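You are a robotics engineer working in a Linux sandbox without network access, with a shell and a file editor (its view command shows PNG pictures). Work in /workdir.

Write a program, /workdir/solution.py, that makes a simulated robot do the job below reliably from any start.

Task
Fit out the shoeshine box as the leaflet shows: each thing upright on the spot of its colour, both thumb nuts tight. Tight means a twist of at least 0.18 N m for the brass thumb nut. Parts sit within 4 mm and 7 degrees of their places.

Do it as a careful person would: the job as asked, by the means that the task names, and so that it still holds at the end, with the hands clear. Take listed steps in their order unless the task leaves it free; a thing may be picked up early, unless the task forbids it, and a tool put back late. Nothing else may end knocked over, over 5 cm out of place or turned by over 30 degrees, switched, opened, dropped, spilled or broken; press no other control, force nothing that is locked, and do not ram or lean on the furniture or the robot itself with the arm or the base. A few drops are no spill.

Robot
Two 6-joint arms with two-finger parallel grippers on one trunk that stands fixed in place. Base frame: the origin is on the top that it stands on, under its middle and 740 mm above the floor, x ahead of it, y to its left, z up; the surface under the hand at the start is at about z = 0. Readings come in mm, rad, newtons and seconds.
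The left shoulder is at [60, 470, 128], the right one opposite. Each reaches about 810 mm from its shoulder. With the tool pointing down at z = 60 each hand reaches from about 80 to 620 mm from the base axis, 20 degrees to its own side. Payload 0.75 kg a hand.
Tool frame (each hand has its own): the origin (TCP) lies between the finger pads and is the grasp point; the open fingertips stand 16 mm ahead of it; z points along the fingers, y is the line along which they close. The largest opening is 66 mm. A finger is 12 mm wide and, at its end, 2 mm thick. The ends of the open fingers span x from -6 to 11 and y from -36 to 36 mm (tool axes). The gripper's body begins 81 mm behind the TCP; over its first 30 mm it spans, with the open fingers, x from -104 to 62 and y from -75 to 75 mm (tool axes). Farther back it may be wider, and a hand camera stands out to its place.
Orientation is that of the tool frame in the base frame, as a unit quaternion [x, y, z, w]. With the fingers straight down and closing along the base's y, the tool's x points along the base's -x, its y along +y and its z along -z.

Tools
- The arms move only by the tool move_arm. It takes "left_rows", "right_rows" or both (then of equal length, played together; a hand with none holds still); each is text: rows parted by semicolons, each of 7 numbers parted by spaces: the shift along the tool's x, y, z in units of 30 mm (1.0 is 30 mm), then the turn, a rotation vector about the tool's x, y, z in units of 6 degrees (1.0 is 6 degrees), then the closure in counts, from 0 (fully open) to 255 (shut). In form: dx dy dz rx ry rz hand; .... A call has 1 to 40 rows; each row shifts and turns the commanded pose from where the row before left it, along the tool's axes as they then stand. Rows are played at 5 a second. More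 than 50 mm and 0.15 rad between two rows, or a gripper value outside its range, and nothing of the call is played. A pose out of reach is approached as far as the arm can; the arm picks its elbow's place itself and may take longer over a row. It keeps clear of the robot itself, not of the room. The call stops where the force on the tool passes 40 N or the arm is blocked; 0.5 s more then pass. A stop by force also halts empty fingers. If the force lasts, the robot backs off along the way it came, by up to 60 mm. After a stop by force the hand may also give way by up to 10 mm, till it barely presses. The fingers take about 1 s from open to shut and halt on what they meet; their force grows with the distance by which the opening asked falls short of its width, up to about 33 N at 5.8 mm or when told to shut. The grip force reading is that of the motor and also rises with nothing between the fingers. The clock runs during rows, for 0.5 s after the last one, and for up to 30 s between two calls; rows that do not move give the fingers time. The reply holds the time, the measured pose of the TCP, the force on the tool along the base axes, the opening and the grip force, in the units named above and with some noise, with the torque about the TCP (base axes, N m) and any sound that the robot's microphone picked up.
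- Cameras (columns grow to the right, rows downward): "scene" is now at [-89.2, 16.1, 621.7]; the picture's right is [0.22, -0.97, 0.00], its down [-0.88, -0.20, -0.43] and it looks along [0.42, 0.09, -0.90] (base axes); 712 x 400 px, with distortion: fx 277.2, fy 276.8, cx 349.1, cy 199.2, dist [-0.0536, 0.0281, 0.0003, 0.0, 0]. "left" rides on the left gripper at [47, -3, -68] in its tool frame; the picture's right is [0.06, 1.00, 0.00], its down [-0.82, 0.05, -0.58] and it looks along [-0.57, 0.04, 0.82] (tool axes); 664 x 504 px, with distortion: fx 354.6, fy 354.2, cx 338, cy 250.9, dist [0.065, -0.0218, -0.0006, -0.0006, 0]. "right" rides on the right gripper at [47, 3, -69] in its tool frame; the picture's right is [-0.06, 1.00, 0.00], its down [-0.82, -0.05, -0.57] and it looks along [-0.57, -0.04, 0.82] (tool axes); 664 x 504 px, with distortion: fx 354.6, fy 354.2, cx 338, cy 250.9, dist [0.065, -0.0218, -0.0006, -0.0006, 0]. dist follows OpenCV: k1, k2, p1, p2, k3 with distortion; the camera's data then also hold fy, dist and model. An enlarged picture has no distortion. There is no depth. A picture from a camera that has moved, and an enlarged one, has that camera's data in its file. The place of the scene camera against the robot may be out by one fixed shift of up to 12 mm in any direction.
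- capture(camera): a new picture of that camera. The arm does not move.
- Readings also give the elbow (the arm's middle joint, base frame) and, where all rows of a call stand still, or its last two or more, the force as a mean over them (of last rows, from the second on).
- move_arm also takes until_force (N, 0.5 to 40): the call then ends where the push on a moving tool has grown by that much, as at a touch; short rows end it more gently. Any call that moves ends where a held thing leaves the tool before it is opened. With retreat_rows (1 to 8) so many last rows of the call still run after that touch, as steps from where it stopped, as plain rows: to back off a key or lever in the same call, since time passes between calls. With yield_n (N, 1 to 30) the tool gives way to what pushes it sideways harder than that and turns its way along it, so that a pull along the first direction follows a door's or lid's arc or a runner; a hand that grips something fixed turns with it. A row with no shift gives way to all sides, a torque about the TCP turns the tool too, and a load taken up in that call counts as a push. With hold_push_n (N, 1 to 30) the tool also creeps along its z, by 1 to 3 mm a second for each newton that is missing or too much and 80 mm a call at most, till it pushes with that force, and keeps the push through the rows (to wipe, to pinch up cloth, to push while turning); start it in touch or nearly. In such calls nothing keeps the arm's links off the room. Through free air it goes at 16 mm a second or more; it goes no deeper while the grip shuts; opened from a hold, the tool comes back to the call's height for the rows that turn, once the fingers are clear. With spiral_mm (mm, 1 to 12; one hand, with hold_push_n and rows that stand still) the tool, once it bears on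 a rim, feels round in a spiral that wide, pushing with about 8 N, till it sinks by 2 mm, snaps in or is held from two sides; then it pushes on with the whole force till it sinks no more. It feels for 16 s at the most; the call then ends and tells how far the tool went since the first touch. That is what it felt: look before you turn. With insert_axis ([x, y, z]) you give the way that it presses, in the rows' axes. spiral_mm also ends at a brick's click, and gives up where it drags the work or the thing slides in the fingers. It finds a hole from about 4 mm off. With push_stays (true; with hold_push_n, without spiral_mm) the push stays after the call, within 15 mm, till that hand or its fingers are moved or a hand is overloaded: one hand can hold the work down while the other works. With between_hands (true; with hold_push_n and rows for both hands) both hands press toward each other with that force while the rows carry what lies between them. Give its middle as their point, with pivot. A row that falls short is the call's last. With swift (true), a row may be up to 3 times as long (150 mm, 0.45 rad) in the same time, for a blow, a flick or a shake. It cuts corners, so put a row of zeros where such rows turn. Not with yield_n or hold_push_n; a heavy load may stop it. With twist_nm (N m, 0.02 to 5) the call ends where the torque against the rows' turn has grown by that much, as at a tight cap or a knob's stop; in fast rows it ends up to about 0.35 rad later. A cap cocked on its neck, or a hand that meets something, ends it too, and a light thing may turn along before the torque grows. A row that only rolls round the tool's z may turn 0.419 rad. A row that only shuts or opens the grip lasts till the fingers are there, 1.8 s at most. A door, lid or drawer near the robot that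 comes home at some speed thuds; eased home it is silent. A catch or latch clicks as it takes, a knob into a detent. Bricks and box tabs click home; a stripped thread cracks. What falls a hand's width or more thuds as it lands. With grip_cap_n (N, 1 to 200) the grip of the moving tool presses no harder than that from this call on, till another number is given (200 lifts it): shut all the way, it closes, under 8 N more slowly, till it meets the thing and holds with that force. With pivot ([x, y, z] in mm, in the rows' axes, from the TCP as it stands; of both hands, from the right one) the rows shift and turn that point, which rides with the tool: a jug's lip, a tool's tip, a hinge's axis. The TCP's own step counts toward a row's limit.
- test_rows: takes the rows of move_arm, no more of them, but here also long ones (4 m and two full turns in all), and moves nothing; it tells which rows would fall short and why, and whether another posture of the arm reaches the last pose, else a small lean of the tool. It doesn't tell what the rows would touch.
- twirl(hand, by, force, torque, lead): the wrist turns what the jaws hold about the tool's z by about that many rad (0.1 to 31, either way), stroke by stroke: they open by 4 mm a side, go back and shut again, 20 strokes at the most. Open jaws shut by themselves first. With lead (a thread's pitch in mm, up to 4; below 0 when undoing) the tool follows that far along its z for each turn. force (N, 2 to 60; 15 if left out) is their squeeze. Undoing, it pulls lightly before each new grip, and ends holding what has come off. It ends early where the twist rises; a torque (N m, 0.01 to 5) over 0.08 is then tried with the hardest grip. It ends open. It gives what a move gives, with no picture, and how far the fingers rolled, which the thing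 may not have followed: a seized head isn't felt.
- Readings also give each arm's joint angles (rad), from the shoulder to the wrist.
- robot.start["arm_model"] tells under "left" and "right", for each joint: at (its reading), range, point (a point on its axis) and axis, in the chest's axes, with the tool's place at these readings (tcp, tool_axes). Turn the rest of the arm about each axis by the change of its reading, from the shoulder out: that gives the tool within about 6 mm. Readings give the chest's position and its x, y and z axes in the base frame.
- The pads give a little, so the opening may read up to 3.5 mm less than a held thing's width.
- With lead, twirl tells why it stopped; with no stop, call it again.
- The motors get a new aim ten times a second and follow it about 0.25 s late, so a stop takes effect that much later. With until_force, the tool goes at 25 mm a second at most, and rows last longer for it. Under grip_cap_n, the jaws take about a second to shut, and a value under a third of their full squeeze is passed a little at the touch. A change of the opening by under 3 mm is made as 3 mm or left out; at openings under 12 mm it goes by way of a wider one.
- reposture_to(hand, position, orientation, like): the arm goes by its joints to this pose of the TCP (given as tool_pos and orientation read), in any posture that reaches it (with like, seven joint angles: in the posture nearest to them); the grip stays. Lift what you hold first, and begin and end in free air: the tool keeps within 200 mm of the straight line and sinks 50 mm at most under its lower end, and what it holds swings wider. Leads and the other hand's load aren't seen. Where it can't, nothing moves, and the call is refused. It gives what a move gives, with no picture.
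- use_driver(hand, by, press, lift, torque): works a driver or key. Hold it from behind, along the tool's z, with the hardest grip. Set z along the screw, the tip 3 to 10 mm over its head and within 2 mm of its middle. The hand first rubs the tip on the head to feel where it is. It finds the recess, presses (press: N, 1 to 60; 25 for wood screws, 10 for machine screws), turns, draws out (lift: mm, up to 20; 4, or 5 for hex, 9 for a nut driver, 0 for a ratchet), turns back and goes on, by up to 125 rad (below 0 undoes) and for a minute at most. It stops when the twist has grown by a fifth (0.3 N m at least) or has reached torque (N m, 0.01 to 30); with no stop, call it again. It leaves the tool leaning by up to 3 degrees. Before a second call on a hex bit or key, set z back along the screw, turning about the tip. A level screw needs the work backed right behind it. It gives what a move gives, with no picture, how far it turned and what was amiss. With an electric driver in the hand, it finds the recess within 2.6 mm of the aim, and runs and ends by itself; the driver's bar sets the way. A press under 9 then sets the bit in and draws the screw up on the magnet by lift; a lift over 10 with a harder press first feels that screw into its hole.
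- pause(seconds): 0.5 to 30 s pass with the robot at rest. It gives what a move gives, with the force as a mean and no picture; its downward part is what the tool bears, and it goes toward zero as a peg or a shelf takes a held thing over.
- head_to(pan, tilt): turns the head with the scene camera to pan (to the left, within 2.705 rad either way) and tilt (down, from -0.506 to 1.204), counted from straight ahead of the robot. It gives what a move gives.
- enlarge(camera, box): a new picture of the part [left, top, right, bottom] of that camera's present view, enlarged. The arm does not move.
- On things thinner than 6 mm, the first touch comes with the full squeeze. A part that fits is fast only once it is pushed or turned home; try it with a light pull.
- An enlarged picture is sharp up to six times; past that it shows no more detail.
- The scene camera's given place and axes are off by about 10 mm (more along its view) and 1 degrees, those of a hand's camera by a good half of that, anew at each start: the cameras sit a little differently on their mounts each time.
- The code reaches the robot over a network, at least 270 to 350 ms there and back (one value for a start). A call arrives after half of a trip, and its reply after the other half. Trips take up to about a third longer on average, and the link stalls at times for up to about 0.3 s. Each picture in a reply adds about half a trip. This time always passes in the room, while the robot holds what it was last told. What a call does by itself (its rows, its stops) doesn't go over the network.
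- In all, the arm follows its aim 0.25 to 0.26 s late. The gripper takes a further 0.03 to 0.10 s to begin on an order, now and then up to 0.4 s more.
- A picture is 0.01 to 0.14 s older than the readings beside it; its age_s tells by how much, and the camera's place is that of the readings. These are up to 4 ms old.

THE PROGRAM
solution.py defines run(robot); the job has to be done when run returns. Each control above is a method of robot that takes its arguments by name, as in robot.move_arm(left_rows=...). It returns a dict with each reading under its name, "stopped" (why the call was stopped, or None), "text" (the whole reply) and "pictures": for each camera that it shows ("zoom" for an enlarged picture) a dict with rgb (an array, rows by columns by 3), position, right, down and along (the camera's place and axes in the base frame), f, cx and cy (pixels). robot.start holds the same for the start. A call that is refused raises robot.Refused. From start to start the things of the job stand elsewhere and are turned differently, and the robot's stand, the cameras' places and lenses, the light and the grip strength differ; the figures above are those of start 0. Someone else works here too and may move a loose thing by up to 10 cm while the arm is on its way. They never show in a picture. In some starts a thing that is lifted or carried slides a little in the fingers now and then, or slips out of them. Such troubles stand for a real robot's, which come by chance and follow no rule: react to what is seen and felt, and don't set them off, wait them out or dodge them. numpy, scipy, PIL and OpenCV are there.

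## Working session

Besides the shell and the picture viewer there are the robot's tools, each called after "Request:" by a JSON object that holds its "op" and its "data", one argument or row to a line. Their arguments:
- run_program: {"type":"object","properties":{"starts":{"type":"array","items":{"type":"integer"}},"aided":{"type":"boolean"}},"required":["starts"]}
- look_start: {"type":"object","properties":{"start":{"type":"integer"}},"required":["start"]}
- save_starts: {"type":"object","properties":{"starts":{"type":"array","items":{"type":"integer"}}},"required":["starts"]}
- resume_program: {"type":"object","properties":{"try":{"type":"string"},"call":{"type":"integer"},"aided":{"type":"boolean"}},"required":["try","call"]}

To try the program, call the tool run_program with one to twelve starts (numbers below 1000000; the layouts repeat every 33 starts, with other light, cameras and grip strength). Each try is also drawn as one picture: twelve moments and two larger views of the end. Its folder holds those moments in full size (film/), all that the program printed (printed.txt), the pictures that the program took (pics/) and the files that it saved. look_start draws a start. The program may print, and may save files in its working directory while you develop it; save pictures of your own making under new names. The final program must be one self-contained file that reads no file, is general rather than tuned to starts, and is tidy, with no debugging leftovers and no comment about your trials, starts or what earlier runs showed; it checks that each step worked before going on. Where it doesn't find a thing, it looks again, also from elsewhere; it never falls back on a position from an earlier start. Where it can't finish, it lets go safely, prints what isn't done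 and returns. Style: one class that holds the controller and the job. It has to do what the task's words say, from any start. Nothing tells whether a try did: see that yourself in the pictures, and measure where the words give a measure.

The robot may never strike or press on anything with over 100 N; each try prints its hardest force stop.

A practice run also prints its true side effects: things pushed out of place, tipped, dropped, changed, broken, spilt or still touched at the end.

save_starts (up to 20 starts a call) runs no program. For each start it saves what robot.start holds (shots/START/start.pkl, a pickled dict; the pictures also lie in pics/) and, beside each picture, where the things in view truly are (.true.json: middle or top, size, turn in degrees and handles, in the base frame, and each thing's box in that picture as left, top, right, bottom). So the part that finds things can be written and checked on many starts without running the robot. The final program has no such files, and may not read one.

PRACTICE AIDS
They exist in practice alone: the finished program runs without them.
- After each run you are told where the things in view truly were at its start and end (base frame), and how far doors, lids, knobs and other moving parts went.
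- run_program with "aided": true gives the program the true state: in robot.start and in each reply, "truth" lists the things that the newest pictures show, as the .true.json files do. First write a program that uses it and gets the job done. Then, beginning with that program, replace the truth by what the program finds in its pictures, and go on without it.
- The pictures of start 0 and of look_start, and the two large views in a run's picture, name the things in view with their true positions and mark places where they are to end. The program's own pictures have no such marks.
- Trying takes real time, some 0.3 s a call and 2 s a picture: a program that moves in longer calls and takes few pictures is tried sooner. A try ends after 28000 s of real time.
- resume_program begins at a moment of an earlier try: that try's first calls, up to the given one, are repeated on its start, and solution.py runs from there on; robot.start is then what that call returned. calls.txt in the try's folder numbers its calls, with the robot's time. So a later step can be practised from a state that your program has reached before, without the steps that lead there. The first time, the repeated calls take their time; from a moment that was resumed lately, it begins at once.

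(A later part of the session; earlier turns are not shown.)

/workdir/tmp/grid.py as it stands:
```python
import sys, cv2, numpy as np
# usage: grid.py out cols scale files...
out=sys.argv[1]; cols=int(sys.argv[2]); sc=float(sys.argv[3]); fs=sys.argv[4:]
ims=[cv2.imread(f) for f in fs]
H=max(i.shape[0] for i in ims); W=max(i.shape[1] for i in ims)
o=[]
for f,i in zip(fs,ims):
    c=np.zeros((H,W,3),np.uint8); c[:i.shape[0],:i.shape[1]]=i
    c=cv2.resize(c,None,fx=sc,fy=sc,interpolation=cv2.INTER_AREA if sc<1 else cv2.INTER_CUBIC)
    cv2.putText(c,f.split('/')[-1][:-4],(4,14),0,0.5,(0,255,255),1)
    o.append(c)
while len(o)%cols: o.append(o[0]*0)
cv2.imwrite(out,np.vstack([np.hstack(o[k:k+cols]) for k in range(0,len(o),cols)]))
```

Request:
{"op": "run_program", "data": {
  "starts": [133,140,142,144,146,154,155,124,125,126,127,128],
  "aided": true
}}

```text
start 133: the program ran to its end; ended at 2283 s after 938 calls; force stops 0; side effects: none; picture: runs/047_start133/film.png
truly, at the start (base frame, mm): shoeshine box middle [419.0, -5.0, 74.0], turned 91.0 degrees; long divider middle [246.0, 321.0, 34.0], turned -59.0 degrees; short divider middle [186.0, 285.0, 34.0], turned -59.0 degrees; short divider middle [216.0, 303.0, 34.0], turned -59.0 degrees; blue cleaner bottle middle [329.0, -272.0, 48.0], turned 150.0 degrees; white whitener bottle middle [202.0, -455.0, 48.0], turned 78.0 degrees; yellow dauber brush middle [22.0, -327.0, 39.0], turned 104.0 degrees; black cream jar middle [166.0, -259.0, 28.0], turned -67.0 degrees; red cream jar middle [249.0, -162.0, 28.0], turned 160.0 degrees; green cream jar middle [444.0, -229.0, 28.0], turned 82.0 degrees; bridge bar middle [153.0, 10.0, 12.0], turned -92.0 degrees; green footrest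 middle [426.0, 338.0, 11.0], turned 13.0 degrees; brass thumb nut middle [244.0, -22.0, 8.0], turned 61.0 degrees; brass thumb nut middle [365.0, -427.0, 8.0], turned -13.0 degrees; leaflet middle [628.0, -7.0, 133.0], turned -92.0 degrees; wooden divider holder middle [216.0, 303.0, 13.0], turned -59.0 degrees
truly, at the end (base frame, mm): shoeshine box middle [419.0, -3.0, 74.0], turned 89.0 degrees; long divider middle [419.0, -3.0, 33.0], turned -91.0 degrees; short divider middle [419.0, -42.0, 33.0], turned -1.0 degrees; short divider middle [420.0, 36.0, 33.0], turned -1.0 degrees; blue cleaner bottle middle [382.0, -81.0, 59.0], turned -152.0 degrees; white whitener bottle middle [384.0, -2.0, 59.0], turned -87.0 degrees; yellow dauber brush middle [387.0, 77.0, 50.0], turned -61.0 degrees; black cream jar middle [453.0, -82.0, 39.0], turned -99.0 degrees; red cream jar middle [454.0, -3.0, 39.0], turned 144.0 degrees; green cream jar middle [455.0, 76.0, 39.0], turned 5.0 degrees; bridge bar middle [419.0, -2.0, 133.0], turned -91.0 degrees; green footrest middle [419.0, -2.0, 145.0], turned 90.0 degrees; brass thumb nut middle [421.0, 123.0, 142.0], turned 58.0 degrees; brass thumb nut middle [417.0, -129.0, 142.0], turned 6.0 degrees; wooden divider holder middle [210.0, 301.0, 13.0], turned -59.0 degrees
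Setback: the short divider 1 sticks in the box
The box is fitted out.

start 140: the program ran to its end; ended at 1953 s after 802 calls; force stops 0; side effects: none; picture: runs/047_start140/film.png
truly, at the start (base frame, mm): shoeshine box middle [367.0, -26.0, 74.0], turned -94.0 degrees; long divider middle [225.0, 284.0, 34.0], turned -90.0 degrees; short divider middle [155.0, 283.0, 34.0], turned -90.0 degrees; short divider middle [190.0, 283.0, 34.0], turned -90.0 degrees; blue cleaner bottle middle [332.0, -433.0, 48.0], turned -48.0 degrees; white whitener bottle middle [473.0, -348.0, 48.0], turned 162.0 degrees; yellow dauber brush middle [259.0, -320.0, 39.0], turned -153.0 degrees; black cream jar middle [81.0, -208.0, 28.0], turned 98.0 degrees; red cream jar middle [386.0, -310.0, 28.0], turned 90.0 degrees; green cream jar middle [404.0, -233.0, 28.0], turned -58.0 degrees; bridge bar middle [192.0, -2.0, 12.0], turned -73.0 degrees; green footrest middle [405.0, 236.0, 11.0], turned 100.0 degrees; brass thumb nut middle [202.0, -212.0, 8.0], turned 144.0 degrees; brass thumb nut middle [460.0, -432.0, 8.0], turned -104.0 degrees; wooden divider holder middle [190.0, 283.0, 13.0], turned -90.0 degrees; leaflet middle [631.0, -117.0, 133.0], turned -90.0 degrees
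truly, at the end (base frame, mm): shoeshine box middle [362.0, -26.0, 74.0], turned -94.0 degrees; long divider middle [363.0, -26.0, 33.0], turned -94.0 degrees; short divider middle [366.0, 12.0, 33.0], turned -4.0 degrees; short divider middle [360.0, -65.0, 33.0], turned -4.0 degrees; blue cleaner bottle middle [402.0, 50.0, 59.0], turned -98.0 degrees; white whitener bottle middle [397.0, -29.0, 59.0], turned -158.0 degrees; yellow dauber brush middle [391.0, -106.0, 50.0], turned -121.0 degrees; black cream jar middle [333.0, 55.0, 39.0], turned 48.0 degrees; red cream jar middle [327.0, -24.0, 39.0], turned 108.0 degrees; green cream jar middle [322.0, -102.0, 39.0], turned 12.0 degrees; bridge bar middle [362.0, -26.0, 133.0], turned -94.0 degrees; green footrest middle [363.0, -26.0, 145.0], turned -94.0 degrees; brass thumb nut middle [353.0, -152.0, 142.0], turned 121.0 degrees; brass thumb nut middle [372.0, 99.0, 142.0], turned -30.0 degrees; wooden divider holder middle [178.0, 286.0, 13.0], turned -91.0 degrees
Setback: the right hand fell short: stopped in row 5 (right hand): the held thing left the tool; the commanded pose is now the measured one
The box is fitted out.

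start 142: the program ran to its end; ended at 2249 s after 971 calls; force stops 0; side effects: none; picture: runs/047_start142/film.png
truly, at the start (base frame, mm): shoeshine box middle [337.0, -67.0, 74.0], turned -89.0 degrees; long divider middle [221.0, 264.0, 34.0], turned -85.0 degrees; short divider middle [151.0, 258.0, 34.0], turned -85.0 degrees; short divider middle [186.0, 261.0, 34.0], turned -85.0 degrees; blue cleaner bottle middle [316.0, -408.0, 48.0], turned -170.0 degrees; white whitener bottle middle [184.0, -264.0, 48.0], turned 138.0 degrees; yellow dauber brush middle [319.0, -252.0, 39.0], turned 134.0 degrees; black cream jar middle [472.0, -187.0, 28.0], turned 86.0 degrees; red cream jar middle [458.0, -96.0, 28.0], turned 174.0 degrees; green cream jar middle [462.0, -381.0, 28.0], turned -161.0 degrees; bridge bar middle [185.0, -26.0, 12.0], turned -81.0 degrees; green footrest middle [355.0, 268.0, 11.0], turned -68.0 degrees; brass thumb nut middle [238.0, -378.0, 8.0], turned 8.0 degrees; brass thumb nut middle [388.0, -297.0, 8.0], turned -108.0 degrees; wooden divider holder middle [186.0, 261.0, 13.0], turned -85.0 degrees; leaflet middle [624.0, -64.0, 133.0], turned -93.0 degrees
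truly, at the end (base frame, mm): shoeshine box middle [335.0, -69.0, 74.0], turned -89.0 degrees; long divider middle [335.0, -69.0, 33.0], turned -89.0 degrees; short divider middle [335.0, -108.0, 33.0], turned -179.0 degrees; short divider middle [335.0, -30.0, 33.0], turned 1.0 degrees; blue cleaner bottle middle [368.0, 9.0, 59.0], turned -112.0 degrees; white whitener bottle middle [370.0, -69.0, 59.0], turned 95.0 degrees; yellow dauber brush middle [370.0, -148.0, 50.0], turned 152.0 degrees; black cream jar middle [298.0, 9.0, 39.0], turned 85.0 degrees; red cream jar middle [299.0, -70.0, 39.0], turned 110.0 degrees; green cream jar middle [303.0, -150.0, 39.0], turned 155.0 degrees; bridge bar middle [334.0, -69.0, 133.0], turned -89.0 degrees; green footrest middle [335.0, -69.0, 145.0], turned -89.0 degrees; brass thumb nut middle [336.0, -195.0, 142.0], turned -84.0 degrees; brass thumb nut middle [333.0, 57.0, 142.0], turned -98.0 degrees; wooden divider holder middle [181.0, 262.0, 13.0], turned -85.0 degrees
Setback: the short divider 1 sticks in the box
Setback: the short divider 2 has turned in the fingers
Setback: the black jar is not where it was
Setback: the right hand fell short: stopped in row 5 (right hand): the held thing left the tool; the commanded pose is now the measured one
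Setback: the right arm stopped on its way: stopped in row 5 (right hand): the held thing left the tool; the commanded pose is now the measured one
Setback: the right hand fell short: stopped in row 5 (right hand): the held thing left the tool; the commanded pose is now the measured one
Setback: the right arm stopped on its way: stopped in row 5 (right hand): the held thing left the tool; the commanded pose is now the measured one
The box is fitted out.

start 144: the program ran to its end; ended at 2240 s after 944 calls; force stops 0; side effects: none; picture: runs/047_start144/film.png
truly, at the start (base frame, mm): shoeshine box middle [337.0, -31.0, 74.0], turned -92.0 degrees; long divider middle [228.0, 233.0, 34.0], turned -110.0 degrees; short divider middle [162.0, 256.0, 34.0], turned -110.0 degrees; short divider middle [195.0, 244.0, 34.0], turned -110.0 degrees; blue cleaner bottle middle [327.0, -272.0, 48.0], turned 136.0 degrees; white whitener bottle middle [322.0, -521.0, 48.0], turned -122.0 degrees; yellow dauber brush middle [395.0, -286.0, 39.0], turned 55.0 degrees; black cream jar middle [114.0, -239.0, 28.0], turned 108.0 degrees; red cream jar middle [460.0, -105.0, 28.0], turned 104.0 degrees; green cream jar middle [202.0, -334.0, 28.0], turned -57.0 degrees; bridge bar middle [152.0, -38.0, 12.0], turned -63.0 degrees; green footrest middle [370.0, 310.0, 11.0], turned 123.0 degrees; brass thumb nut middle [347.0, -426.0, 8.0], turned 174.0 degrees; brass thumb nut middle [533.0, -352.0, 8.0], turned 18.0 degrees; wooden divider holder middle [195.0, 244.0, 13.0], turned -110.0 degrees
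truly, at the end (base frame, mm): shoeshine box middle [331.0, -31.0, 74.0], turned -92.0 degrees; long divider middle [331.0, -31.0, 33.0], turned -92.0 degrees; short divider middle [329.0, -70.0, 33.0], turned 178.0 degrees; short divider middle [333.0, 8.0, 33.0], turned -2.0 degrees; blue cleaner bottle middle [369.0, 47.0, 59.0], turned 134.0 degrees; white whitener bottle middle [366.0, -34.0, 59.0], turned -49.0 degrees; yellow dauber brush middle [362.0, -112.0, 50.0], turned 144.0 degrees; black cream jar middle [300.0, 50.0, 39.0], turned 61.0 degrees; red cream jar middle [296.0, -30.0, 39.0], turned 103.0 degrees; green cream jar middle [294.0, -110.0, 39.0], turned -108.0 degrees; bridge bar middle [330.0, -32.0, 133.0], turned -92.0 degrees; green footrest middle [331.0, -32.0, 145.0], turned -92.0 degrees; brass thumb nut middle [336.0, 95.0, 142.0], turned -178.0 degrees; brass thumb nut middle [327.0, -157.0, 142.0], turned 117.0 degrees; wooden divider holder middle [183.0, 251.0, 13.0], turned -109.0 degrees
Setback: the short divider 1 sticks in the box
Setback: the short divider 2 has turned in the fingers
Setback: the long divider sticks in the box
Setback: the green jar is not where it was
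The box is fitted out.

start 146: the program ran to its end; ended at 1824 s after 762 calls; force stops 0; side effects: none; picture: runs/047_start146/film.png
truly, at the start (base frame, mm): shoeshine box middle [325.0, -41.0, 74.0], turned -91.0 degrees; long divider middle [373.0, 230.0, 34.0], turned -85.0 degrees; short divider middle [303.0, 223.0, 34.0], turned -85.0 degrees; short divider middle [338.0, 226.0, 34.0], turned -85.0 degrees; blue cleaner bottle middle [428.0, -263.0, 48.0], turned -124.0 degrees; white whitener bottle middle [345.0, -318.0, 48.0], turned -86.0 degrees; yellow dauber brush middle [541.0, -367.0, 39.0], turned 124.0 degrees; black cream jar middle [148.0, -319.0, 28.0], turned -175.0 degrees; red cream jar middle [328.0, -406.0, 28.0], turned -36.0 degrees; green cream jar middle [280.0, -248.0, 28.0], turned -18.0 degrees; bridge bar middle [214.0, -30.0, 12.0], turned -90.0 degrees; green footrest middle [488.0, 289.0, 11.0], turned -57.0 degrees; brass thumb nut middle [179.0, -453.0, 8.0], turned 38.0 degrees; brass thumb nut middle [152.0, -29.0, 8.0], turned -83.0 degrees; wooden divider holder middle [338.0, 226.0, 13.0], turned -85.0 degrees
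truly, at the end (base frame, mm): shoeshine box middle [324.0, -41.0, 74.0], turned -91.0 degrees; long divider middle [324.0, -41.0, 33.0], turned -92.0 degrees; short divider middle [326.0, -2.0, 33.0], turned -1.0 degrees; short divider middle [323.0, -80.0, 33.0], turned -1.0 degrees; blue cleaner bottle middle [361.0, 37.0, 59.0], turned -96.0 degrees; white whitener bottle middle [360.0, -42.0, 59.0], turned -58.0 degrees; yellow dauber brush middle [359.0, -121.0, 50.0], turned -162.0 degrees; black cream jar middle [294.0, 40.0, 39.0], turned -31.0 degrees; red cream jar middle [289.0, -40.0, 39.0], turned 83.0 degrees; green cream jar middle [289.0, -120.0, 39.0], turned -94.0 degrees; bridge bar middle [325.0, -41.0, 133.0], turned -91.0 degrees; green footrest middle [326.0, -42.0, 145.0], turned -91.0 degrees; brass thumb nut middle [321.0, -167.0, 142.0], turned 78.0 degrees; brass thumb nut middle [327.0, 85.0, 142.0], turned -72.0 degrees; wooden divider holder middle [324.0, 228.0, 13.0], turned -84.0 degrees
Setback: the short divider 2 sticks in the box
Setback: the bar is not where it was
The box is fitted out.

start 154: the program ran to its end; ended at 2470 s after 1024 calls; force stops 0; side effects: none; picture: runs/047_start154/film.png
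truly, at the start (base frame, mm): shoeshine box middle [345.0, -10.0, 74.0], turned -83.0 degrees; long divider middle [286.0, 304.0, 34.0], turned -75.0 degrees; short divider middle [219.0, 286.0, 34.0], turned -75.0 degrees; short divider middle [252.0, 295.0, 34.0], turned -75.0 degrees; blue cleaner bottle middle [342.0, -393.0, 48.0], turned 164.0 degrees; white whitener bottle middle [490.0, -369.0, 48.0], turned -148.0 degrees; yellow dauber brush middle [364.0, -233.0, 39.0], turned -78.0 degrees; black cream jar middle [253.0, -322.0, 28.0], turned 41.0 degrees; red cream jar middle [126.0, -84.0, 28.0], turned -117.0 degrees; green cream jar middle [139.0, -310.0, 28.0], turned 22.0 degrees; bridge bar middle [201.0, -97.0, 12.0], turned -88.0 degrees; green footrest middle [445.0, 287.0, 11.0], turned -102.0 degrees; brass thumb nut middle [480.0, -128.0, 8.0], turned -102.0 degrees; brass thumb nut middle [404.0, -429.0, 8.0], turned 57.0 degrees; wooden divider holder middle [252.0, 295.0, 13.0], turned -75.0 degrees; leaflet middle [616.0, 27.0, 133.0], turned -92.0 degrees
truly, at the end (base frame, mm): shoeshine box middle [339.0, -13.0, 74.0], turned -83.0 degrees; long divider middle [339.0, -13.0, 33.0], turned -83.0 degrees; short divider middle [344.0, -52.0, 33.0], turned 7.0 degrees; short divider middle [334.0, 26.0, 33.0], turned 7.0 degrees; blue cleaner bottle middle [365.0, 71.0, 59.0], turned -53.0 degrees; white whitener bottle middle [373.0, -9.0, 59.0], turned -111.0 degrees; yellow dauber brush middle [384.0, -88.0, 50.0], turned -25.0 degrees; black cream jar middle [294.0, 61.0, 39.0], turned 29.0 degrees; red cream jar middle [305.0, -17.0, 39.0], turned -155.0 degrees; green cream jar middle [314.0, -97.0, 39.0], turned -76.0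 degrees; bridge bar middle [338.0, -12.0, 133.0], turned 97.0 degrees; green footrest middle [339.0, -13.0, 145.0], turned -83.0 degrees; brass thumb nut middle [353.0, -138.0, 142.0], turned 148.0 degrees; brass thumb nut middle [324.0, 112.0, 142.0], turned 87.0 degrees; wooden divider holder middle [235.0, 293.0, 13.0], turned -75.0 degrees
Setback: the short divider 1 sticks in the box
Setback: the short divider 2 has turned in the fingers
Setback: the short divider 2 has turned in the fingers
Setback: the short divider 2 has turned in the fingers
The box is fitted out.

start 155: the program ran to its end; ended at 2015 s after 851 calls; force stops 0; side effects: none; picture: runs/047_start155/film.png
truly, at the start (base frame, mm): shoeshine box middle [337.0, -44.0, 74.0], turned -89.0 degrees; long divider middle [315.0, 263.0, 34.0], turned -81.0 degrees; short divider middle [246.0, 252.0, 34.0], turned -81.0 degrees; short divider middle [281.0, 257.0, 34.0], turned -81.0 degrees; blue cleaner bottle middle [342.0, -295.0, 48.0], turned -56.0 degrees; white whitener bottle middle [472.0, 42.0, 48.0], turned 151.0 degrees; yellow dauber brush middle [29.0, -171.0, 39.0], turned -34.0 degrees; black cream jar middle [129.0, -132.0, 28.0], turned 168.0 degrees; red cream jar middle [556.0, -390.0, 28.0], turned -16.0 degrees; green cream jar middle [198.0, -219.0, 28.0], turned -86.0 degrees; bridge bar middle [118.0, 223.0, 12.0], turned -126.0 degrees; green footrest middle [437.0, 243.0, 11.0], turned -87.0 degrees; brass thumb nut middle [413.0, -241.0, 8.0], turned -86.0 degrees; brass thumb nut middle [194.0, -424.0, 8.0], turned 141.0 degrees; leaflet middle [622.0, -11.0, 133.0], turned -93.0 degrees; wooden divider holder middle [281.0, 257.0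, 13.0], turned -81.0 degrees
truly, at the end (base frame, mm): shoeshine box middle [335.0, -43.0, 74.0], turned -88.0 degrees; long divider middle [335.0, -43.0, 33.0], turned -88.0 degrees; short divider middle [336.0, -82.0, 33.0], turned 2.0 degrees; short divider middle [334.0, -4.0, 33.0], turned 2.0 degrees; blue cleaner bottle middle [367.0, 37.0, 59.0], turned -7.0 degrees; white whitener bottle middle [371.0, -43.0, 59.0], turned 138.0 degrees; yellow dauber brush middle [373.0, -122.0, 50.0], turned -3.0 degrees; black cream jar middle [297.0, 34.0, 39.0], turned 126.0 degrees; red cream jar middle [299.0, -44.0, 39.0], turned 17.0 degrees; green cream jar middle [302.0, -124.0, 39.0], turned 154.0 degrees; bridge bar middle [335.0, -43.0, 133.0], turned 92.0 degrees; green footrest middle [335.0, -44.0, 145.0], turned -88.0 degrees; brass thumb nut middle [330.0, 83.0, 142.0], turned -99.0 degrees; brass thumb nut middle [339.0, -169.0, 142.0], turned 176.0 degrees; wooden divider holder middle [269.0, 259.0, 13.0], turned -79.0 degrees
Setback: the short divider 1 sticks in the box
Setback: the right arm stopped on its way: stopped in row 4 (right hand): the held thing left the tool; the commanded pose is now the measured one
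Setback: the nut 2 is not where it was
The box is fitted out.

start 124: the program ran to its end; ended at 1876 s after 755 calls; force stops 0; side effects: none; picture: runs/047_start124/film.png
truly, at the start (base frame, mm): shoeshine box middle [350.0, -19.0, 74.0], turned -91.0 degrees; long divider middle [165.0, 198.0, 34.0], turned -91.0 degrees; short divider middle [95.0, 199.0, 34.0], turned -91.0 degrees; short divider middle [130.0, 199.0, 34.0], turned -91.0 degrees; blue cleaner bottle middle [120.0, -206.0, 48.0], turned -33.0 degrees; white whitener bottle middle [290.0, -277.0, 48.0], turned 162.0 degrees; yellow dauber brush middle [95.0, -113.0, 39.0], turned 161.0 degrees; black cream jar middle [178.0, -396.0, 28.0], turned 29.0 degrees; red cream jar middle [320.0, -467.0, 28.0], turned -126.0 degrees; green cream jar middle [446.0, -306.0, 28.0], turned 114.0 degrees; bridge bar middle [231.0, 52.0, 12.0], turned 87.0 degrees; green footrest middle [430.0, 243.0, 11.0], turned 100.0 degrees; brass thumb nut middle [473.0, -194.0, 8.0], turned -138.0 degrees; brass thumb nut middle [310.0, -354.0, 8.0], turned -123.0 degrees; wooden divider holder middle [130.0, 199.0, 13.0], turned -91.0 degrees; leaflet middle [626.0, -29.0, 133.0], turned -89.0 degrees
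truly, at the end (base frame, mm): shoeshine box middle [348.0, -17.0, 74.0], turned -90.0 degrees; long divider middle [349.0, -18.0, 33.0], turned -91.0 degrees; short divider middle [348.0, -56.0, 33.0], turned 180.0 degrees; short divider middle [349.0, 22.0, 33.0], turned 0.0 degrees; blue cleaner bottle middle [385.0, 62.0, 59.0], turned -34.0 degrees; white whitener bottle middle [384.0, -18.0, 59.0], turned 176.0 degrees; yellow dauber brush middle [383.0, -96.0, 50.0], turned 160.0 degrees; black cream jar middle [314.0, 62.0, 39.0], turned -151.0 degrees; red cream jar middle [313.0, -16.0, 39.0], turned -82.0 degrees; green cream jar middle [314.0, -97.0, 39.0], turned 54.0 degrees; bridge bar middle [348.0, -17.0, 133.0], turned 89.0 degrees; green footrest middle [348.0, -17.0, 145.0], turned -90.0 degrees; brass thumb nut middle [347.0, -143.0, 142.0], turned 158.0 degrees; brass thumb nut middle [349.0, 109.0, 142.0], turned -54.0 degrees; wooden divider holder middle [125.0, 200.0, 13.0], turned -90.0 degrees
The box is fitted out.

start 125: the program ran to its end; ended at 1884 s after 711 calls; force stops 0; side effects: none; picture: runs/047_start125/film.png
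truly, at the start (base frame, mm): shoeshine box middle [282.0, -21.0, 74.0], turned -88.0 degrees; long divider middle [188.0, 270.0, 34.0], turned -75.0 degrees; short divider middle [121.0, 252.0, 34.0], turned -75.0 degrees; short divider middle [155.0, 261.0, 34.0], turned -75.0 degrees; blue cleaner bottle middle [423.0, -483.0, 48.0], turned 46.0 degrees; white whitener bottle middle [141.0, -237.0, 48.0], turned -98.0 degrees; yellow dauber brush middle [402.0, -119.0, 39.0], turned -173.0 degrees; black cream jar middle [228.0, -497.0, 28.0], turned -121.0 degrees; red cream jar middle [285.0, -281.0, 28.0], turned 112.0 degrees; green cream jar middle [432.0, -269.0, 28.0], turned -103.0 degrees; bridge bar middle [115.0, -41.0, 12.0], turned -106.0 degrees; green footrest middle [401.0, 247.0, 11.0], turned -90.0 degrees; brass thumb nut middle [71.0, -319.0, 8.0], turned -105.0 degrees; brass thumb nut middle [273.0, -409.0, 8.0], turned -127.0 degrees; leaflet middle [572.0, -22.0, 133.0], turned -90.0 degrees; wooden divider holder middle [155.0, 261.0, 13.0], turned -75.0 degrees
truly, at the end (base frame, mm): shoeshine box middle [282.0, -21.0, 74.0], turned -88.0 degrees; long divider middle [282.0, -21.0, 33.0], turned -88.0 degrees; short divider middle [281.0, 18.0, 33.0], turned -178.0 degrees; short divider middle [284.0, -61.0, 33.0], turned 2.0 degrees; blue cleaner bottle middle [315.0, 58.0, 59.0], turned 138.0 degrees; white whitener bottle middle [317.0, -20.0, 59.0], turned -108.0 degrees; yellow dauber brush middle [319.0, -100.0, 50.0], turned -96.0 degrees; black cream jar middle [245.0, 55.0, 39.0], turned 91.0 degrees; red cream jar middle [248.0, -23.0, 39.0], turned -141.0 degrees; green cream jar middle [251.0, -103.0, 39.0],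 turned 170.0 degrees; bridge bar middle [132.0, -118.0, 11.0], turned -113.0 degrees; green footrest middle [401.0, 247.0, 11.0], turned -90.0 degrees; brass thumb nut middle [71.0, -319.0, 8.0], turned -105.0 degrees; brass thumb nut middle [273.0, -409.0, 8.0], turned -127.0 degrees; wooden divider holder middle [153.0, 261.0, 13.0], turned -75.0 degrees
Setback: the long divider has turned in the fingers
Setback: the right arm stopped on its way: stopped in row 9 (right hand): the held thing left the tool; the commanded pose is now the measured one
Setback: the bar is not to be found
Setback: the bar is not to be found
Setback: the bar is not to be found
Setback: the bar is not to be found
Setback: the bar is not to be found
Setback: the bar is not to be found
Setback: the bar is not to be found
Setback: the bar is not where it was
Setback: the bar is not to be found
Setback: the bar is not to be found
Setback: the bar is not to be found
Not done: bar, nut 1, nut 2, footrest

start 126: the program ran to its end; ended at 1612 s after 726 calls; force stops 0; side effects: none; picture: runs/047_start126/film.png
truly, at the start (base frame, mm): shoeshine box middle [284.0, 18.0, 74.0], turned -95.0 degrees; long divider middle [291.0, 308.0, 34.0], turned -63.0 degrees; short divider middle [229.0, 276.0, 34.0], turned -63.0 degrees; short divider middle [260.0, 292.0, 34.0], turned -63.0 degrees; blue cleaner bottle middle [149.0, -172.0, 48.0], turned -90.0 degrees; white whitener bottle middle [418.0, -140.0, 48.0], turned -139.0 degrees; yellow dauber brush middle [211.0, -364.0, 39.0], turned -18.0 degrees; black cream jar middle [445.0, -290.0, 28.0], turned 8.0 degrees; red cream jar middle [296.0, -222.0, 28.0], turned 120.0 degrees; green cream jar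 middle [310.0, -314.0, 28.0], turned -90.0 degrees; bridge bar middle [146.0, 28.0, 12.0], turned -90.0 degrees; green footrest middle [420.0, 240.0, 11.0], turned 91.0 degrees; brass thumb nut middle [80.0, -302.0, 8.0], turned 95.0 degrees; brass thumb nut middle [408.0, 27.0, 8.0], turned 66.0 degrees; leaflet middle [567.0, 20.0, 133.0], turned -90.0 degrees; wooden divider holder middle [260.0, 292.0, 13.0], turned -63.0 degrees
truly, at the end (base frame, mm): shoeshine box middle [283.0, 19.0, 74.0], turned -95.0 degrees; long divider middle [283.0, 19.0, 33.0], turned -95.0 degrees; short divider middle [287.0, 57.0, 33.0], turned -5.0 degrees; short divider middle [281.0, -20.0, 33.0], turned -5.0 degrees; blue cleaner bottle middle [325.0, 97.0, 59.0], turned -6.0 degrees; white whitener bottle middle [318.0, 15.0, 59.0], turned -129.0 degrees; yellow dauber brush middle [312.0, -64.0, 50.0], turned 25.0 degrees; black cream jar middle [256.0, 102.0, 39.0], turned -102.0 degrees; red cream jar middle [248.0, 21.0, 39.0], turned 131.0 degrees; green cream jar middle [243.0, -57.0, 39.0], turned 175.0 degrees; bridge bar middle [284.0, 18.0, 133.0], turned -94.0 degrees; green footrest middle [284.0, 18.0, 145.0], turned -94.0 degrees; brass thumb nut middle [273.0, -107.0, 142.0], turned 70.0 degrees; brass thumb nut middle [293.0, 145.0, 142.0], turned 41.0 degrees; wooden divider holder middle [257.0, 291.0, 13.0], turned -63.0 degrees
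The box is fitted out.

start 127: the program ran to its end; ended at 1963 s after 817 calls; force stops 0; side effects: none; picture: runs/047_start127/film.png
truly, at the start (base frame, mm): shoeshine box middle [349.0, 62.0, 74.0], turned -88.0 degrees; long divider middle [218.0, 299.0, 34.0], turned -105.0 degrees; short divider middle [151.0, 317.0, 34.0], turned -105.0 degrees; short divider middle [185.0, 308.0, 34.0], turned -105.0 degrees; blue cleaner bottle middle [319.0, -342.0, 48.0], turned -137.0 degrees; white whitener bottle middle [361.0, -150.0, 48.0], turned 92.0 degrees; yellow dauber brush middle [82.0, -173.0, 39.0], turned 69.0 degrees; black cream jar middle [566.0, -184.0, 28.0], turned -117.0 degrees; red cream jar middle [221.0, -299.0, 28.0], turned 139.0 degrees; green cream jar middle [364.0, -229.0, 28.0], turned -83.0 degrees; bridge bar middle [221.0, -15.0, 12.0], turned 84.0 degrees; green footrest middle [393.0, 379.0, 11.0], turned -54.0 degrees; brass thumb nut middle [485.0, 125.0, 8.0], turned 96.0 degrees; brass thumb nut middle [474.0, -20.0, 8.0], turned 100.0 degrees; wooden divider holder middle [185.0, 308.0, 13.0], turned -105.0 degrees; leaflet middle [620.0, 97.0, 133.0], turned -92.0 degrees
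truly, at the end (base frame, mm): shoeshine box middle [348.0, 62.0, 74.0], turned -88.0 degrees; long divider middle [348.0, 62.0, 33.0], turned -88.0 degrees; short divider middle [347.0, 101.0, 33.0], turned -178.0 degrees; short divider middle [349.0, 23.0, 33.0], turned 2.0 degrees; blue cleaner bottle middle [380.0, 141.0, 59.0], turned -149.0 degrees; white whitener bottle middle [383.0, 64.0, 59.0], turned 80.0 degrees; yellow dauber brush middle [385.0, -15.0, 50.0], turned 101.0 degrees; black cream jar middle [310.0, 140.0, 39.0], turned -129.0 degrees; red cream jar middle [312.0, 60.0, 39.0], turned 158.0 degrees; green cream jar middle [317.0, -19.0, 39.0], turned -160.0 degrees; bridge bar middle [349.0, 61.0, 133.0], turned -88.0 degrees; green footrest middle [348.0, 62.0, 145.0], turned -88.0 degrees; brass thumb nut middle [343.0, 188.0, 142.0], turned 8.0 degrees; brass thumb nut middle [353.0, -64.0, 142.0], turned 61.0 degrees; wooden divider holder middle [178.0, 311.0, 13.0], turned -104.0 degrees
Setback: the nut 1 is not where it was
The box is fitted out.

start 128: the program ran to its end; ended at 1757 s after 742 calls; force stops 0; side effects: none; picture: runs/047_start128/film.png
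truly, at the start (base frame, mm): shoeshine box middle [324.0, 56.0, 74.0], turned -90.0 degrees; long divider middle [302.0, 393.0, 34.0], turned -88.0 degrees; short divider middle [232.0, 390.0, 34.0], turned -88.0 degrees; short divider middle [267.0, 391.0, 34.0], turned -88.0 degrees; blue cleaner bottle middle [228.0, -254.0, 48.0], turned 69.0 degrees; white whitener bottle middle [343.0, -281.0, 48.0], turned -159.0 degrees; yellow dauber brush middle [453.0, -73.0, 39.0], turned 74.0 degrees; black cream jar middle [267.0, -173.0, 28.0], turned 77.0 degrees; red cream jar middle [97.0, -181.0, 28.0], turned -178.0 degrees; green cream jar middle [181.0, -329.0, 28.0], turned 78.0 degrees; bridge bar middle [187.0, 101.0, 12.0], turned -83.0 degrees; green footrest middle [431.0, 329.0, 11.0], turned -32.0 degrees; brass thumb nut middle [347.0, -157.0, 8.0], turned -84.0 degrees; brass thumb nut middle [174.0, -171.0, 8.0], turned 114.0 degrees; wooden divider holder middle [267.0, 391.0, 13.0], turned -88.0 degrees; leaflet middle [627.0, 7.0, 133.0], turned -89.0 degrees
truly, at the end (base frame, mm): shoeshine box middle [323.0, 54.0, 74.0], turned -90.0 degrees; long divider middle [323.0, 54.0, 33.0], turned -90.0 degrees; short divider middle [323.0, 93.0, 33.0], turned 0.0 degrees; short divider middle [323.0, 15.0, 33.0], turned 0.0 degrees; blue cleaner bottle middle [357.0, 134.0, 59.0], turned 54.0 degrees; white whitener bottle middle [357.0, 55.0, 59.0], turned -54.0 degrees; yellow dauber brush middle [357.0, -25.0, 50.0], turned 89.0 degrees; black cream jar middle [289.0, 133.0, 39.0], turned -28.0 degrees; red cream jar middle [288.0, 54.0, 39.0], turned 137.0 degrees; green cream jar middle [287.0, -25.0, 39.0], turned -177.0 degrees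; bridge bar middle [323.0, 53.0, 133.0], turned -90.0 degrees; green footrest middle [323.0, 53.0, 145.0], turned -90.0 degrees; brass thumb nut middle [323.0, -72.0, 142.0], turned -72.0 degrees; brass thumb nut middle [322.0, 180.0, 142.0], turned 63.0 degrees; wooden divider holder middle [258.0, 392.0, 13.0], turned -87.0 degrees
The box is fitted out.
```

```bash
cd /workdir; for n in 133 142 144 146 154 155 140; do echo == $n; grep -E -B9 "sticks in the box" runs/047_start$n/log.txt | head -10 | sed 's/  */ /g' | cut -c1-190; done
```

```text
== 133
 134 right sees short divider 1: True 0.92 n49 s0.8 OFF 4.3 -5.3 0.5 yaw -0.7
 135 opening 17.0 -> 17.3 force 0.1
 137 right sees short divider 1: True 1.00 n77 s0.4 OFF 4.0 -5.4 0.6 yaw -0.7
 141 align 4.3/-0.9(1) 0.8/-9.9(1) 1.8/-3.7(0) 0.6/-1.5(0)
 145 lower True 0.6/27.5(0) 1.3/18.0(1) 2.2/13.4(2) 0.9/5.1(3) 1.0/-0.0(1) f [-1.2, -2.9, 1.3]
 146 opening 0.0 -> 3.7 force 26.2
 148 scene sees box: False 0.74 n297 s8.3 [-2.4 1.5 -0.5 | 0.1 0.1 0.4] OFF 6.6 -2.0 -0.6 yaw -1.7
 153 lower True 3.7/22.7(-1) 1.1/10.7(2) 0.4/10.8(4) 1.3/9.0(5) 2.0/4.0(5) 1.2/0.4(4) f [-2.8, -2.9, 4.3]
 154 opening 13.0 -> 13.9 force 0.1
TROUBLE 155 the short divider 1 sticks in the box
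== 142
 137 right sees short divider 1: True 1.00 n47 s1.3 OFF -1.1 -1.3 0.6 yaw -0.4
 138 opening 17.0 -> 17.7 force 0.0
 140 right sees short divider 1: True 1.00 n85 s0.5 OFF -1.4 -1.4 0.7 yaw -0.3
 142 align 1.5/-1.6(2) 0.5/-1.3(1)
 146 lower True 0.5/27.7(1) 0.8/19.1(2) 0.5/5.8(3) 0.3/1.2(3) 0.8/-3.2(1) f [-0.7, -3.7, 1.2]
 147 opening 0.0 -> 4.0 force 24.0
 149 scene sees box: False 0.63 n565 s8.9 [3.4 -1.0 -0.2 | -0.0 -0.1 0.1] OFF 0.5 2.1 -0.6 yaw -1.3
 154 lower True 4.5/14.2(-4) 1.9/3.4(4) 0.9/2.2(3) 0.7/1.8(3) 0.4/1.4(5) 0.6/0.9(5) f [-1.8, -4.0, 5.0]
 155 opening 13.0 -> 14.1 force 0.1
TROUBLE 156 the short divider 1 sticks in the box
== 144
 137 right sees short divider 1: True 0.82 n105 s1.5 OFF 2.9 3.0 0.7 yaw -0.2
 138 opening 17.0 -> 17.6 force 0.0
 140 right sees short divider 1: True 0.87 n126 s0.6 OFF 3.0 2.9 0.8 yaw -0.3
 142 align 1.7/-4.7(2) 0.3/-0.6(2)
 146 lower True 0.3/28.4(2) 0.9/20.7(1) 1.3/7.0(2) 0.6/1.3(2) 0.6/-0.4(3) f [-0.9, 0.7, 2.7]
 147 opening 0.0 -> 3.8 force 28.8
 149 scene sees box: False 0.84 n561 s8.8 [3.2 -0.8 -0.2 | -0.0 -0.1 0.2] OFF 5.3 5.0 -0.5 yaw -0.1
 153 lower True 4.2/15.7(-5) 2.6/1.7(2) 2.6/1.6(2) 2.5/1.7(0) 1.1/1.7(3) f [-1.9, -4.6, 2.7]
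 154 opening 13.0 -> 13.9 force 0.0
TROUBLE 155 the short divider 1 sticks in the box
== 146
 134 right sees short divider 2: True 1.00 n53 s1.1 OFF -2.4 0.2 0.7 yaw -0.1
 135 opening 17.0 -> 17.4 force 0.1
 137 right sees short divider 2: True 1.00 n93 s0.7 OFF -2.7 0.4 0.6 yaw -0.1
 139 align 1.6/-0.5(2) 0.4/0.1(1)
 142 lower True 0.4/29.1(1) 0.9/18.7(2) 1.1/6.7(2) 0.8/0.1(2) f [0.6, 0.2, 2.0]
 143 opening 0.0 -> 3.8 force 33.0
 145 scene sees box: False 0.33 n606 s2.8 [-0.0 -0.9 -0.3 | -0.0 -0.0 0.1] OFF -0.5 3.8 -0.6 yaw -1.1
 149 lower True 5.7/12.2(-4) 1.7/5.9(4) 1.3/1.6(4) 1.3/1.2(5) 1.1/0.1(6) f [-1.5, -2.2, 6.4]
 150 opening 13.0 -> 13.9 force 0.1
TROUBLE 151 the short divider 2 sticks in the box
== 154
 129 right sees short divider 1: True 0.89 n116 s1.0 OFF -1.9 1.2 0.7 yaw 0.3
 130 opening 17.0 -> 17.6 force 0.1
 132 right sees short divider 1: True 0.86 n129 s0.6 OFF -1.6 1.1 0.6 yaw 0.3
 133 align 0.8/-2.4(2)
 137 lower True 0.8/26.6(2) 1.0/16.1(2) 0.4/6.5(2) 0.5/1.2(3) 1.5/-3.5(1) f [-1.9, -5.5, 0.8]
 138 opening 0.0 -> 3.8 force 30.7
 140 scene sees box: False 0.47 n486 s7.1 [2.9 -1.1 -0.1 | -0.0 -0.1 -0.0] OFF 1.2 4.0 -0.6 yaw -0.6
 143 lower True 4.9/13.2(-5) 0.9/2.5(4) 0.2/2.3(4) 0.2/0.6(3) f [0.2, 0.9, 3.3]
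 144 opening 13.0 -> 13.8 force 0.1
TROUBLE 145 the short divider 1 sticks in the box
== 155
 138 right sees short divider 1: True 0.72 n87 s0.8 // 0.72 n86 s0.6 [-1.3 -0.1 -0.0 | -0.1 0.0 0.0] OFF -5.9 2.1 0.7 yaw -0.1
 139 opening 17.0 -> 16.8 force 0.1
 141 right sees short divider 1: True 0.94 n88 s2.8 [2.1 0.2 0.0 | -0.0 0.0 -0.0] OFF -3.9 2.3 0.7 yaw -0.1
 142 align 1.0/-0.9(2)
 146 lower True 1.0/28.1(2) 0.3/17.0(1) 0.4/6.9(2) 0.5/2.8(2) 0.5/-0.6(2) f [1.2, 1.2, 2.2]
 147 opening 0.0 -> 3.9 force 20.1
 149 scene sees box: False 0.68 n607 s8.7 [3.1 -1.1 -0.3 | -0.0 -0.1 0.2] OFF -1.3 5.6 -0.5 yaw -0.1
 152 lower True 5.4/12.4(-6) 1.3/3.8(5) 1.3/3.1(5) 1.4/0.3(5) f [-3.8, -6.5, 5.0]
 153 opening 13.0 -> 14.0 force 0.0
TROUBLE 154 the short divider 1 sticks in the box
== 140
```

```bash
cd /workdir; grep -n -E "PLAN bar" runs/047_start125/log.txt; awk '/PLAN bar/{f=1} f' runs/047_start125/log.txt | sed 's/  */ /g' | cut -c1-220 | head -70
```

```text
347:== 401 t991 PLAN bar right cost 0.8 direct True grasp [-56.4 0.0 18.8 | 0.0 180.0 0.0]
669:== 624 t1625 PLAN bar right cost 0.3 direct True grasp [-1.9 0.0 20.0 | -179.4 0.0 15.3]
== 401 t991 PLAN bar right cost 0.8 direct True grasp [-56.4 0.0 18.8 | 0.0 180.0 0.0]
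 403 right sees bar: True 1.00 n152 s2.1 [-0.4 0.2 0.5 | 0.0 -0.0 -0.0] OFF -1.7 -2.3 -0.4 yaw 0.4
 404 opening 44.0 -> 44.7 force 0.2
 406 right sees bar: True 0.97 n195 s1.8 [-0.9 0.0 0.1 | 0.0 0.1 0.0] OFF -1.9 -3.0 -0.3 yaw 0.4
 408 align 2.9/-1.1(2) 0.7/-2.3(2)
 411 lower True 0.7/25.7(2) 1.4/15.0(2) 0.6/6.8(1) 0.9/0.5(1) f [-0.5, -2.9, 1.1]
 412 opening 0.0 -> 30.9 force 32.8
 414 right sees bar: True 1.00 n181 s1.5 [0.1 -1.0 0.4 | -0.2 -0.7 0.2] OFF -2.1 -3.3 -0.4 yaw 0.3
 in hand [-60.5 0.3 3.8 | 0.1 0.8 -0.2] opening 30.9
415 move_arm STOP stopped in row 9 (right hand): the held thing left the tool; the commanded pose is now the measured one stopped in row 9 (right hand): the held thing left the tool; the commanded pose is now the measure
TROUBLE 416 the right arm stopped on its way: stopped in row 9 (right hand): the held thing left the tool; the commanded pose is now the measured one
RECOVER 416
 417 opening 6.0 -> 6.0 force 0.1
 419 opening 66.0 -> 65.9 force 0.0
RECOVER 421
 424 scene seeks bar/0: 0.65@140,-120 0.55@124,-152 0.41@100,-196 0.39@148,-88 0.33@84,-232
 guesses | 0.45 n361 s1.6 [ // 0.38 n348 s1.3 [ // 0.37 n323 s2.0 [ // 0.42 n347 s1.4 [ // 0.29 n307 s1.8 [
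 NOT FOUND bar 0.45 n361 s1.6 [-4.6 6.1 -0.1 | 0.0 0.0 0.9] // 0.38 n348 s1.3 [4.8 4.0 -0.1 | 0.0 0.0 1.0] // 0.37 n323 s2.0 [4.3 -0.6 -0.1 | -0.0 0.0 3.9] // 0.42 n347 s1.4 [-4.7 1.2 -0.1 | -0.0 -0.0 -2.0] // 0.29 n307 
 430 scene sees box: True 0.91 n947 s0.7 OFF -1.6 -1.2 -0.7 yaw 0.1
RECOVER 430
 432 right sees right fingers: True 1.00 n88 s1.5 [-0.2 -0.1 0.1 | 0.0 0.0 0.0] 
 432 right sees box: True 0.88 n334 s4.3 [1.1 -0.0 -1.6 | -0.1 -0.2 -0.0] OFF -1.6 -1.2 -0.7 yaw 0.1
 432 right seeks bar/0: 0.40@128,-116 0.31@112,-148
 guesses | 0.54 n169 s1.4 // 0.39 n70 s1.4 [-
 NOT FOUND bar 0.54 n169 s1.4 // 0.39 n70 s1.4 [-7.1 2.2 -0.0 | -0.0 0.0 -0.2]
 434 right sees right fingers: True 0.94 n88 s1.2 
 434 right sees box: True 0.93 n123 s2.5 [-0.3 0.3 0.3 | 0.0 0.1 0.0] OFF -1.5 -1.3 -0.7 yaw 0.2
 434 right seeks bar/0: 
 guesses | 
 NOT FOUND bar 
 436 right sees right fingers: True 1.00 n89 s0.5 
 436 right sees box: None OFF -1.5 -1.3 -0.7 yaw 0.2
 436 right seeks bar/0: 
 guesses | 
 NOT FOUND bar 
 438 right sees right fingers: True 0.96 n88 s0.6 
 438 right sees box: True 0.91 n189 s2.5 [0.2 0.7 0.2 | 0.0 0.0 -0.1] OFF -1.3 -1.1 -0.7 yaw 0.2
 438 right seeks bar/0: 0.43@128,-124 0.40@140,-92 0.33@112,-164
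 guesses | 0.56 n144 s1.7 [ // 0.55 n144 s4.1 [ // 0.39 n105 s1.2 [
 NOT FOUND bar 0.56 n144 s1.7 [7.0 -3.7 0.1 | 0.0 -0.0 -1.8] // 0.55 n144 s4.1 [-26.6 -5.4 0.1 | 0.0 -0.0 1.2] // 0.39 n105 s1.2 [0.4 -1.8 0.1 | 0.0 -0.0 -2.4]
 441 left sees left fingers: True 0.99 n104 s0.6 
 441 left sees box: True 0.83 n136 s1.7 [0.1 0.5 -0.0 | 0.0 0.0 0.0] OFF -1.1 -1.0 -0.7 yaw 0.2
 441 left seeks bar/0: 
 guesses | 
 NOT FOUND bar 
 443 left sees left fingers: True 1.00 n104 s0.7 
 443 left sees box: None OFF -1.1 -1.0 -0.7 yaw 0.2
 443 left seeks bar/0: 
 guesses | 
 NOT FOUND bar 
 446 left sees left fingers: True 0.98 n100 s0.6 
 446 left sees box: True 0.90 n222 s1.6 [0.1 0.5 0.4 | 0.0 -0.0 0.0] OFF -1.1 -1.1 -0.7 yaw 0.2
 446 left seeks bar/0: 0.73@128,-136 0.64@112,-172 0.59@140,-100 0.44@100,-212 0.35@152,-68
 guesses | 0.49 n184 s2.5 [ // 0.45 n186 s0.5 [ // 0.53 n181 s2.4 [ // 0.41 n178 s2.2 [ // 0.51 n160 s3.5 [
 NOT FOUND bar 0.49 n184 s2.5 [19.1 2.3 -0.0 | 0.0 0.0 0.6] // 0.45 n186 s0.5 [1.2 1.6 -0.1 | 0.0 0.0 0.5] // 0.53 n181 s2.4 [-15.5 -0.7 -0.1 | 0.0 0.0 -2.4] // 0.41 n178 s2.2 [18.3 5.9 -0.1 | 0.0 -0.0 -2.5] // 0.51 n160
RECOVER 448
RECOVER 448
 451 scene seeks bar/0: 0.69@140,-120 0.57@124,-152 0.45@152,-84 0.42@100,-196 0.34@84,-232
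 guesses | 0.44 n360 s1.8 [ // 0.39 n348 s1.2 [ // 0.41 n347 s1.4 [ // 0.30 n321 s1.9 [ // 0.24 n309 s1.8 [
 NOT FOUND bar 0.44 n360 s1.8 [-6.3 5.9 -0.1 | 0.0 0.0 1.0] // 0.39 n348 s1.2 [4.1 3.8 -0.1 | 0.0 0.0 1.0] // 0.41 n347 s1.4 [-3.9 3.1 -0.1 | 0.0 -0.0 -2.0] // 0.30 n321 s1.9 [2.8 -1.0 -0.1 | 0.0 0.0 4.0] // 0.24 n309 s1
 457 scene sees box: True 0.91 n943 s0.2 OFF -1.1 -1.1 -0.7 yaw 0.2
RECOVER 457
 459 right sees right fingers: True 0.99 n89 s0.5 
 459 right sees box: True 0.89 n336 s2.3 [0.2 -0.4 -0.5 | -0.0 -0.0 0.0] OFF -1.1 -1.1 -0.7 yaw 0.2
 459 right seeks bar/0: 0.38@128,-120 0.34@108,-164 0.31@88,-208
 guesses | 0.56 n168 s1.6 [ // 0.35 n125 s1.5 [ // 0.42 n102 s1.1 [
 NOT FOUND bar 0.56 n168 s1.6 [4.3 -4.5 0.0 | 0.0 -0.0 2.0] // 0.35 n125 s1.5 [4.2 -4.4 0.1 | -0.0 0.0 0.9] // 0.42 n102 s1.1 [-1.1 -4.8 0.1 | -0.0 -0.0 0.3]
 461 right sees right fingers: True 0.95 n90 s0.7 
 461 right sees box: True 0.94 n120 s1.9 [-0.2 0.2 0.3 | 0.0 0.1 0.0] OFF -1.1 -1.1 -0.7 yaw 0.2
 461 right seeks bar/0: 
```

```bash
cd /workdir; python tmp/grid.py tmp/g.png 2 0.75 runs/047_start125/v424_scene.jpg runs/047_start125/v425_scene.jpg runs/047_start125/v432_right.jpg runs/047_start125/v446_left.jpg
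```

```text
(no output)
```

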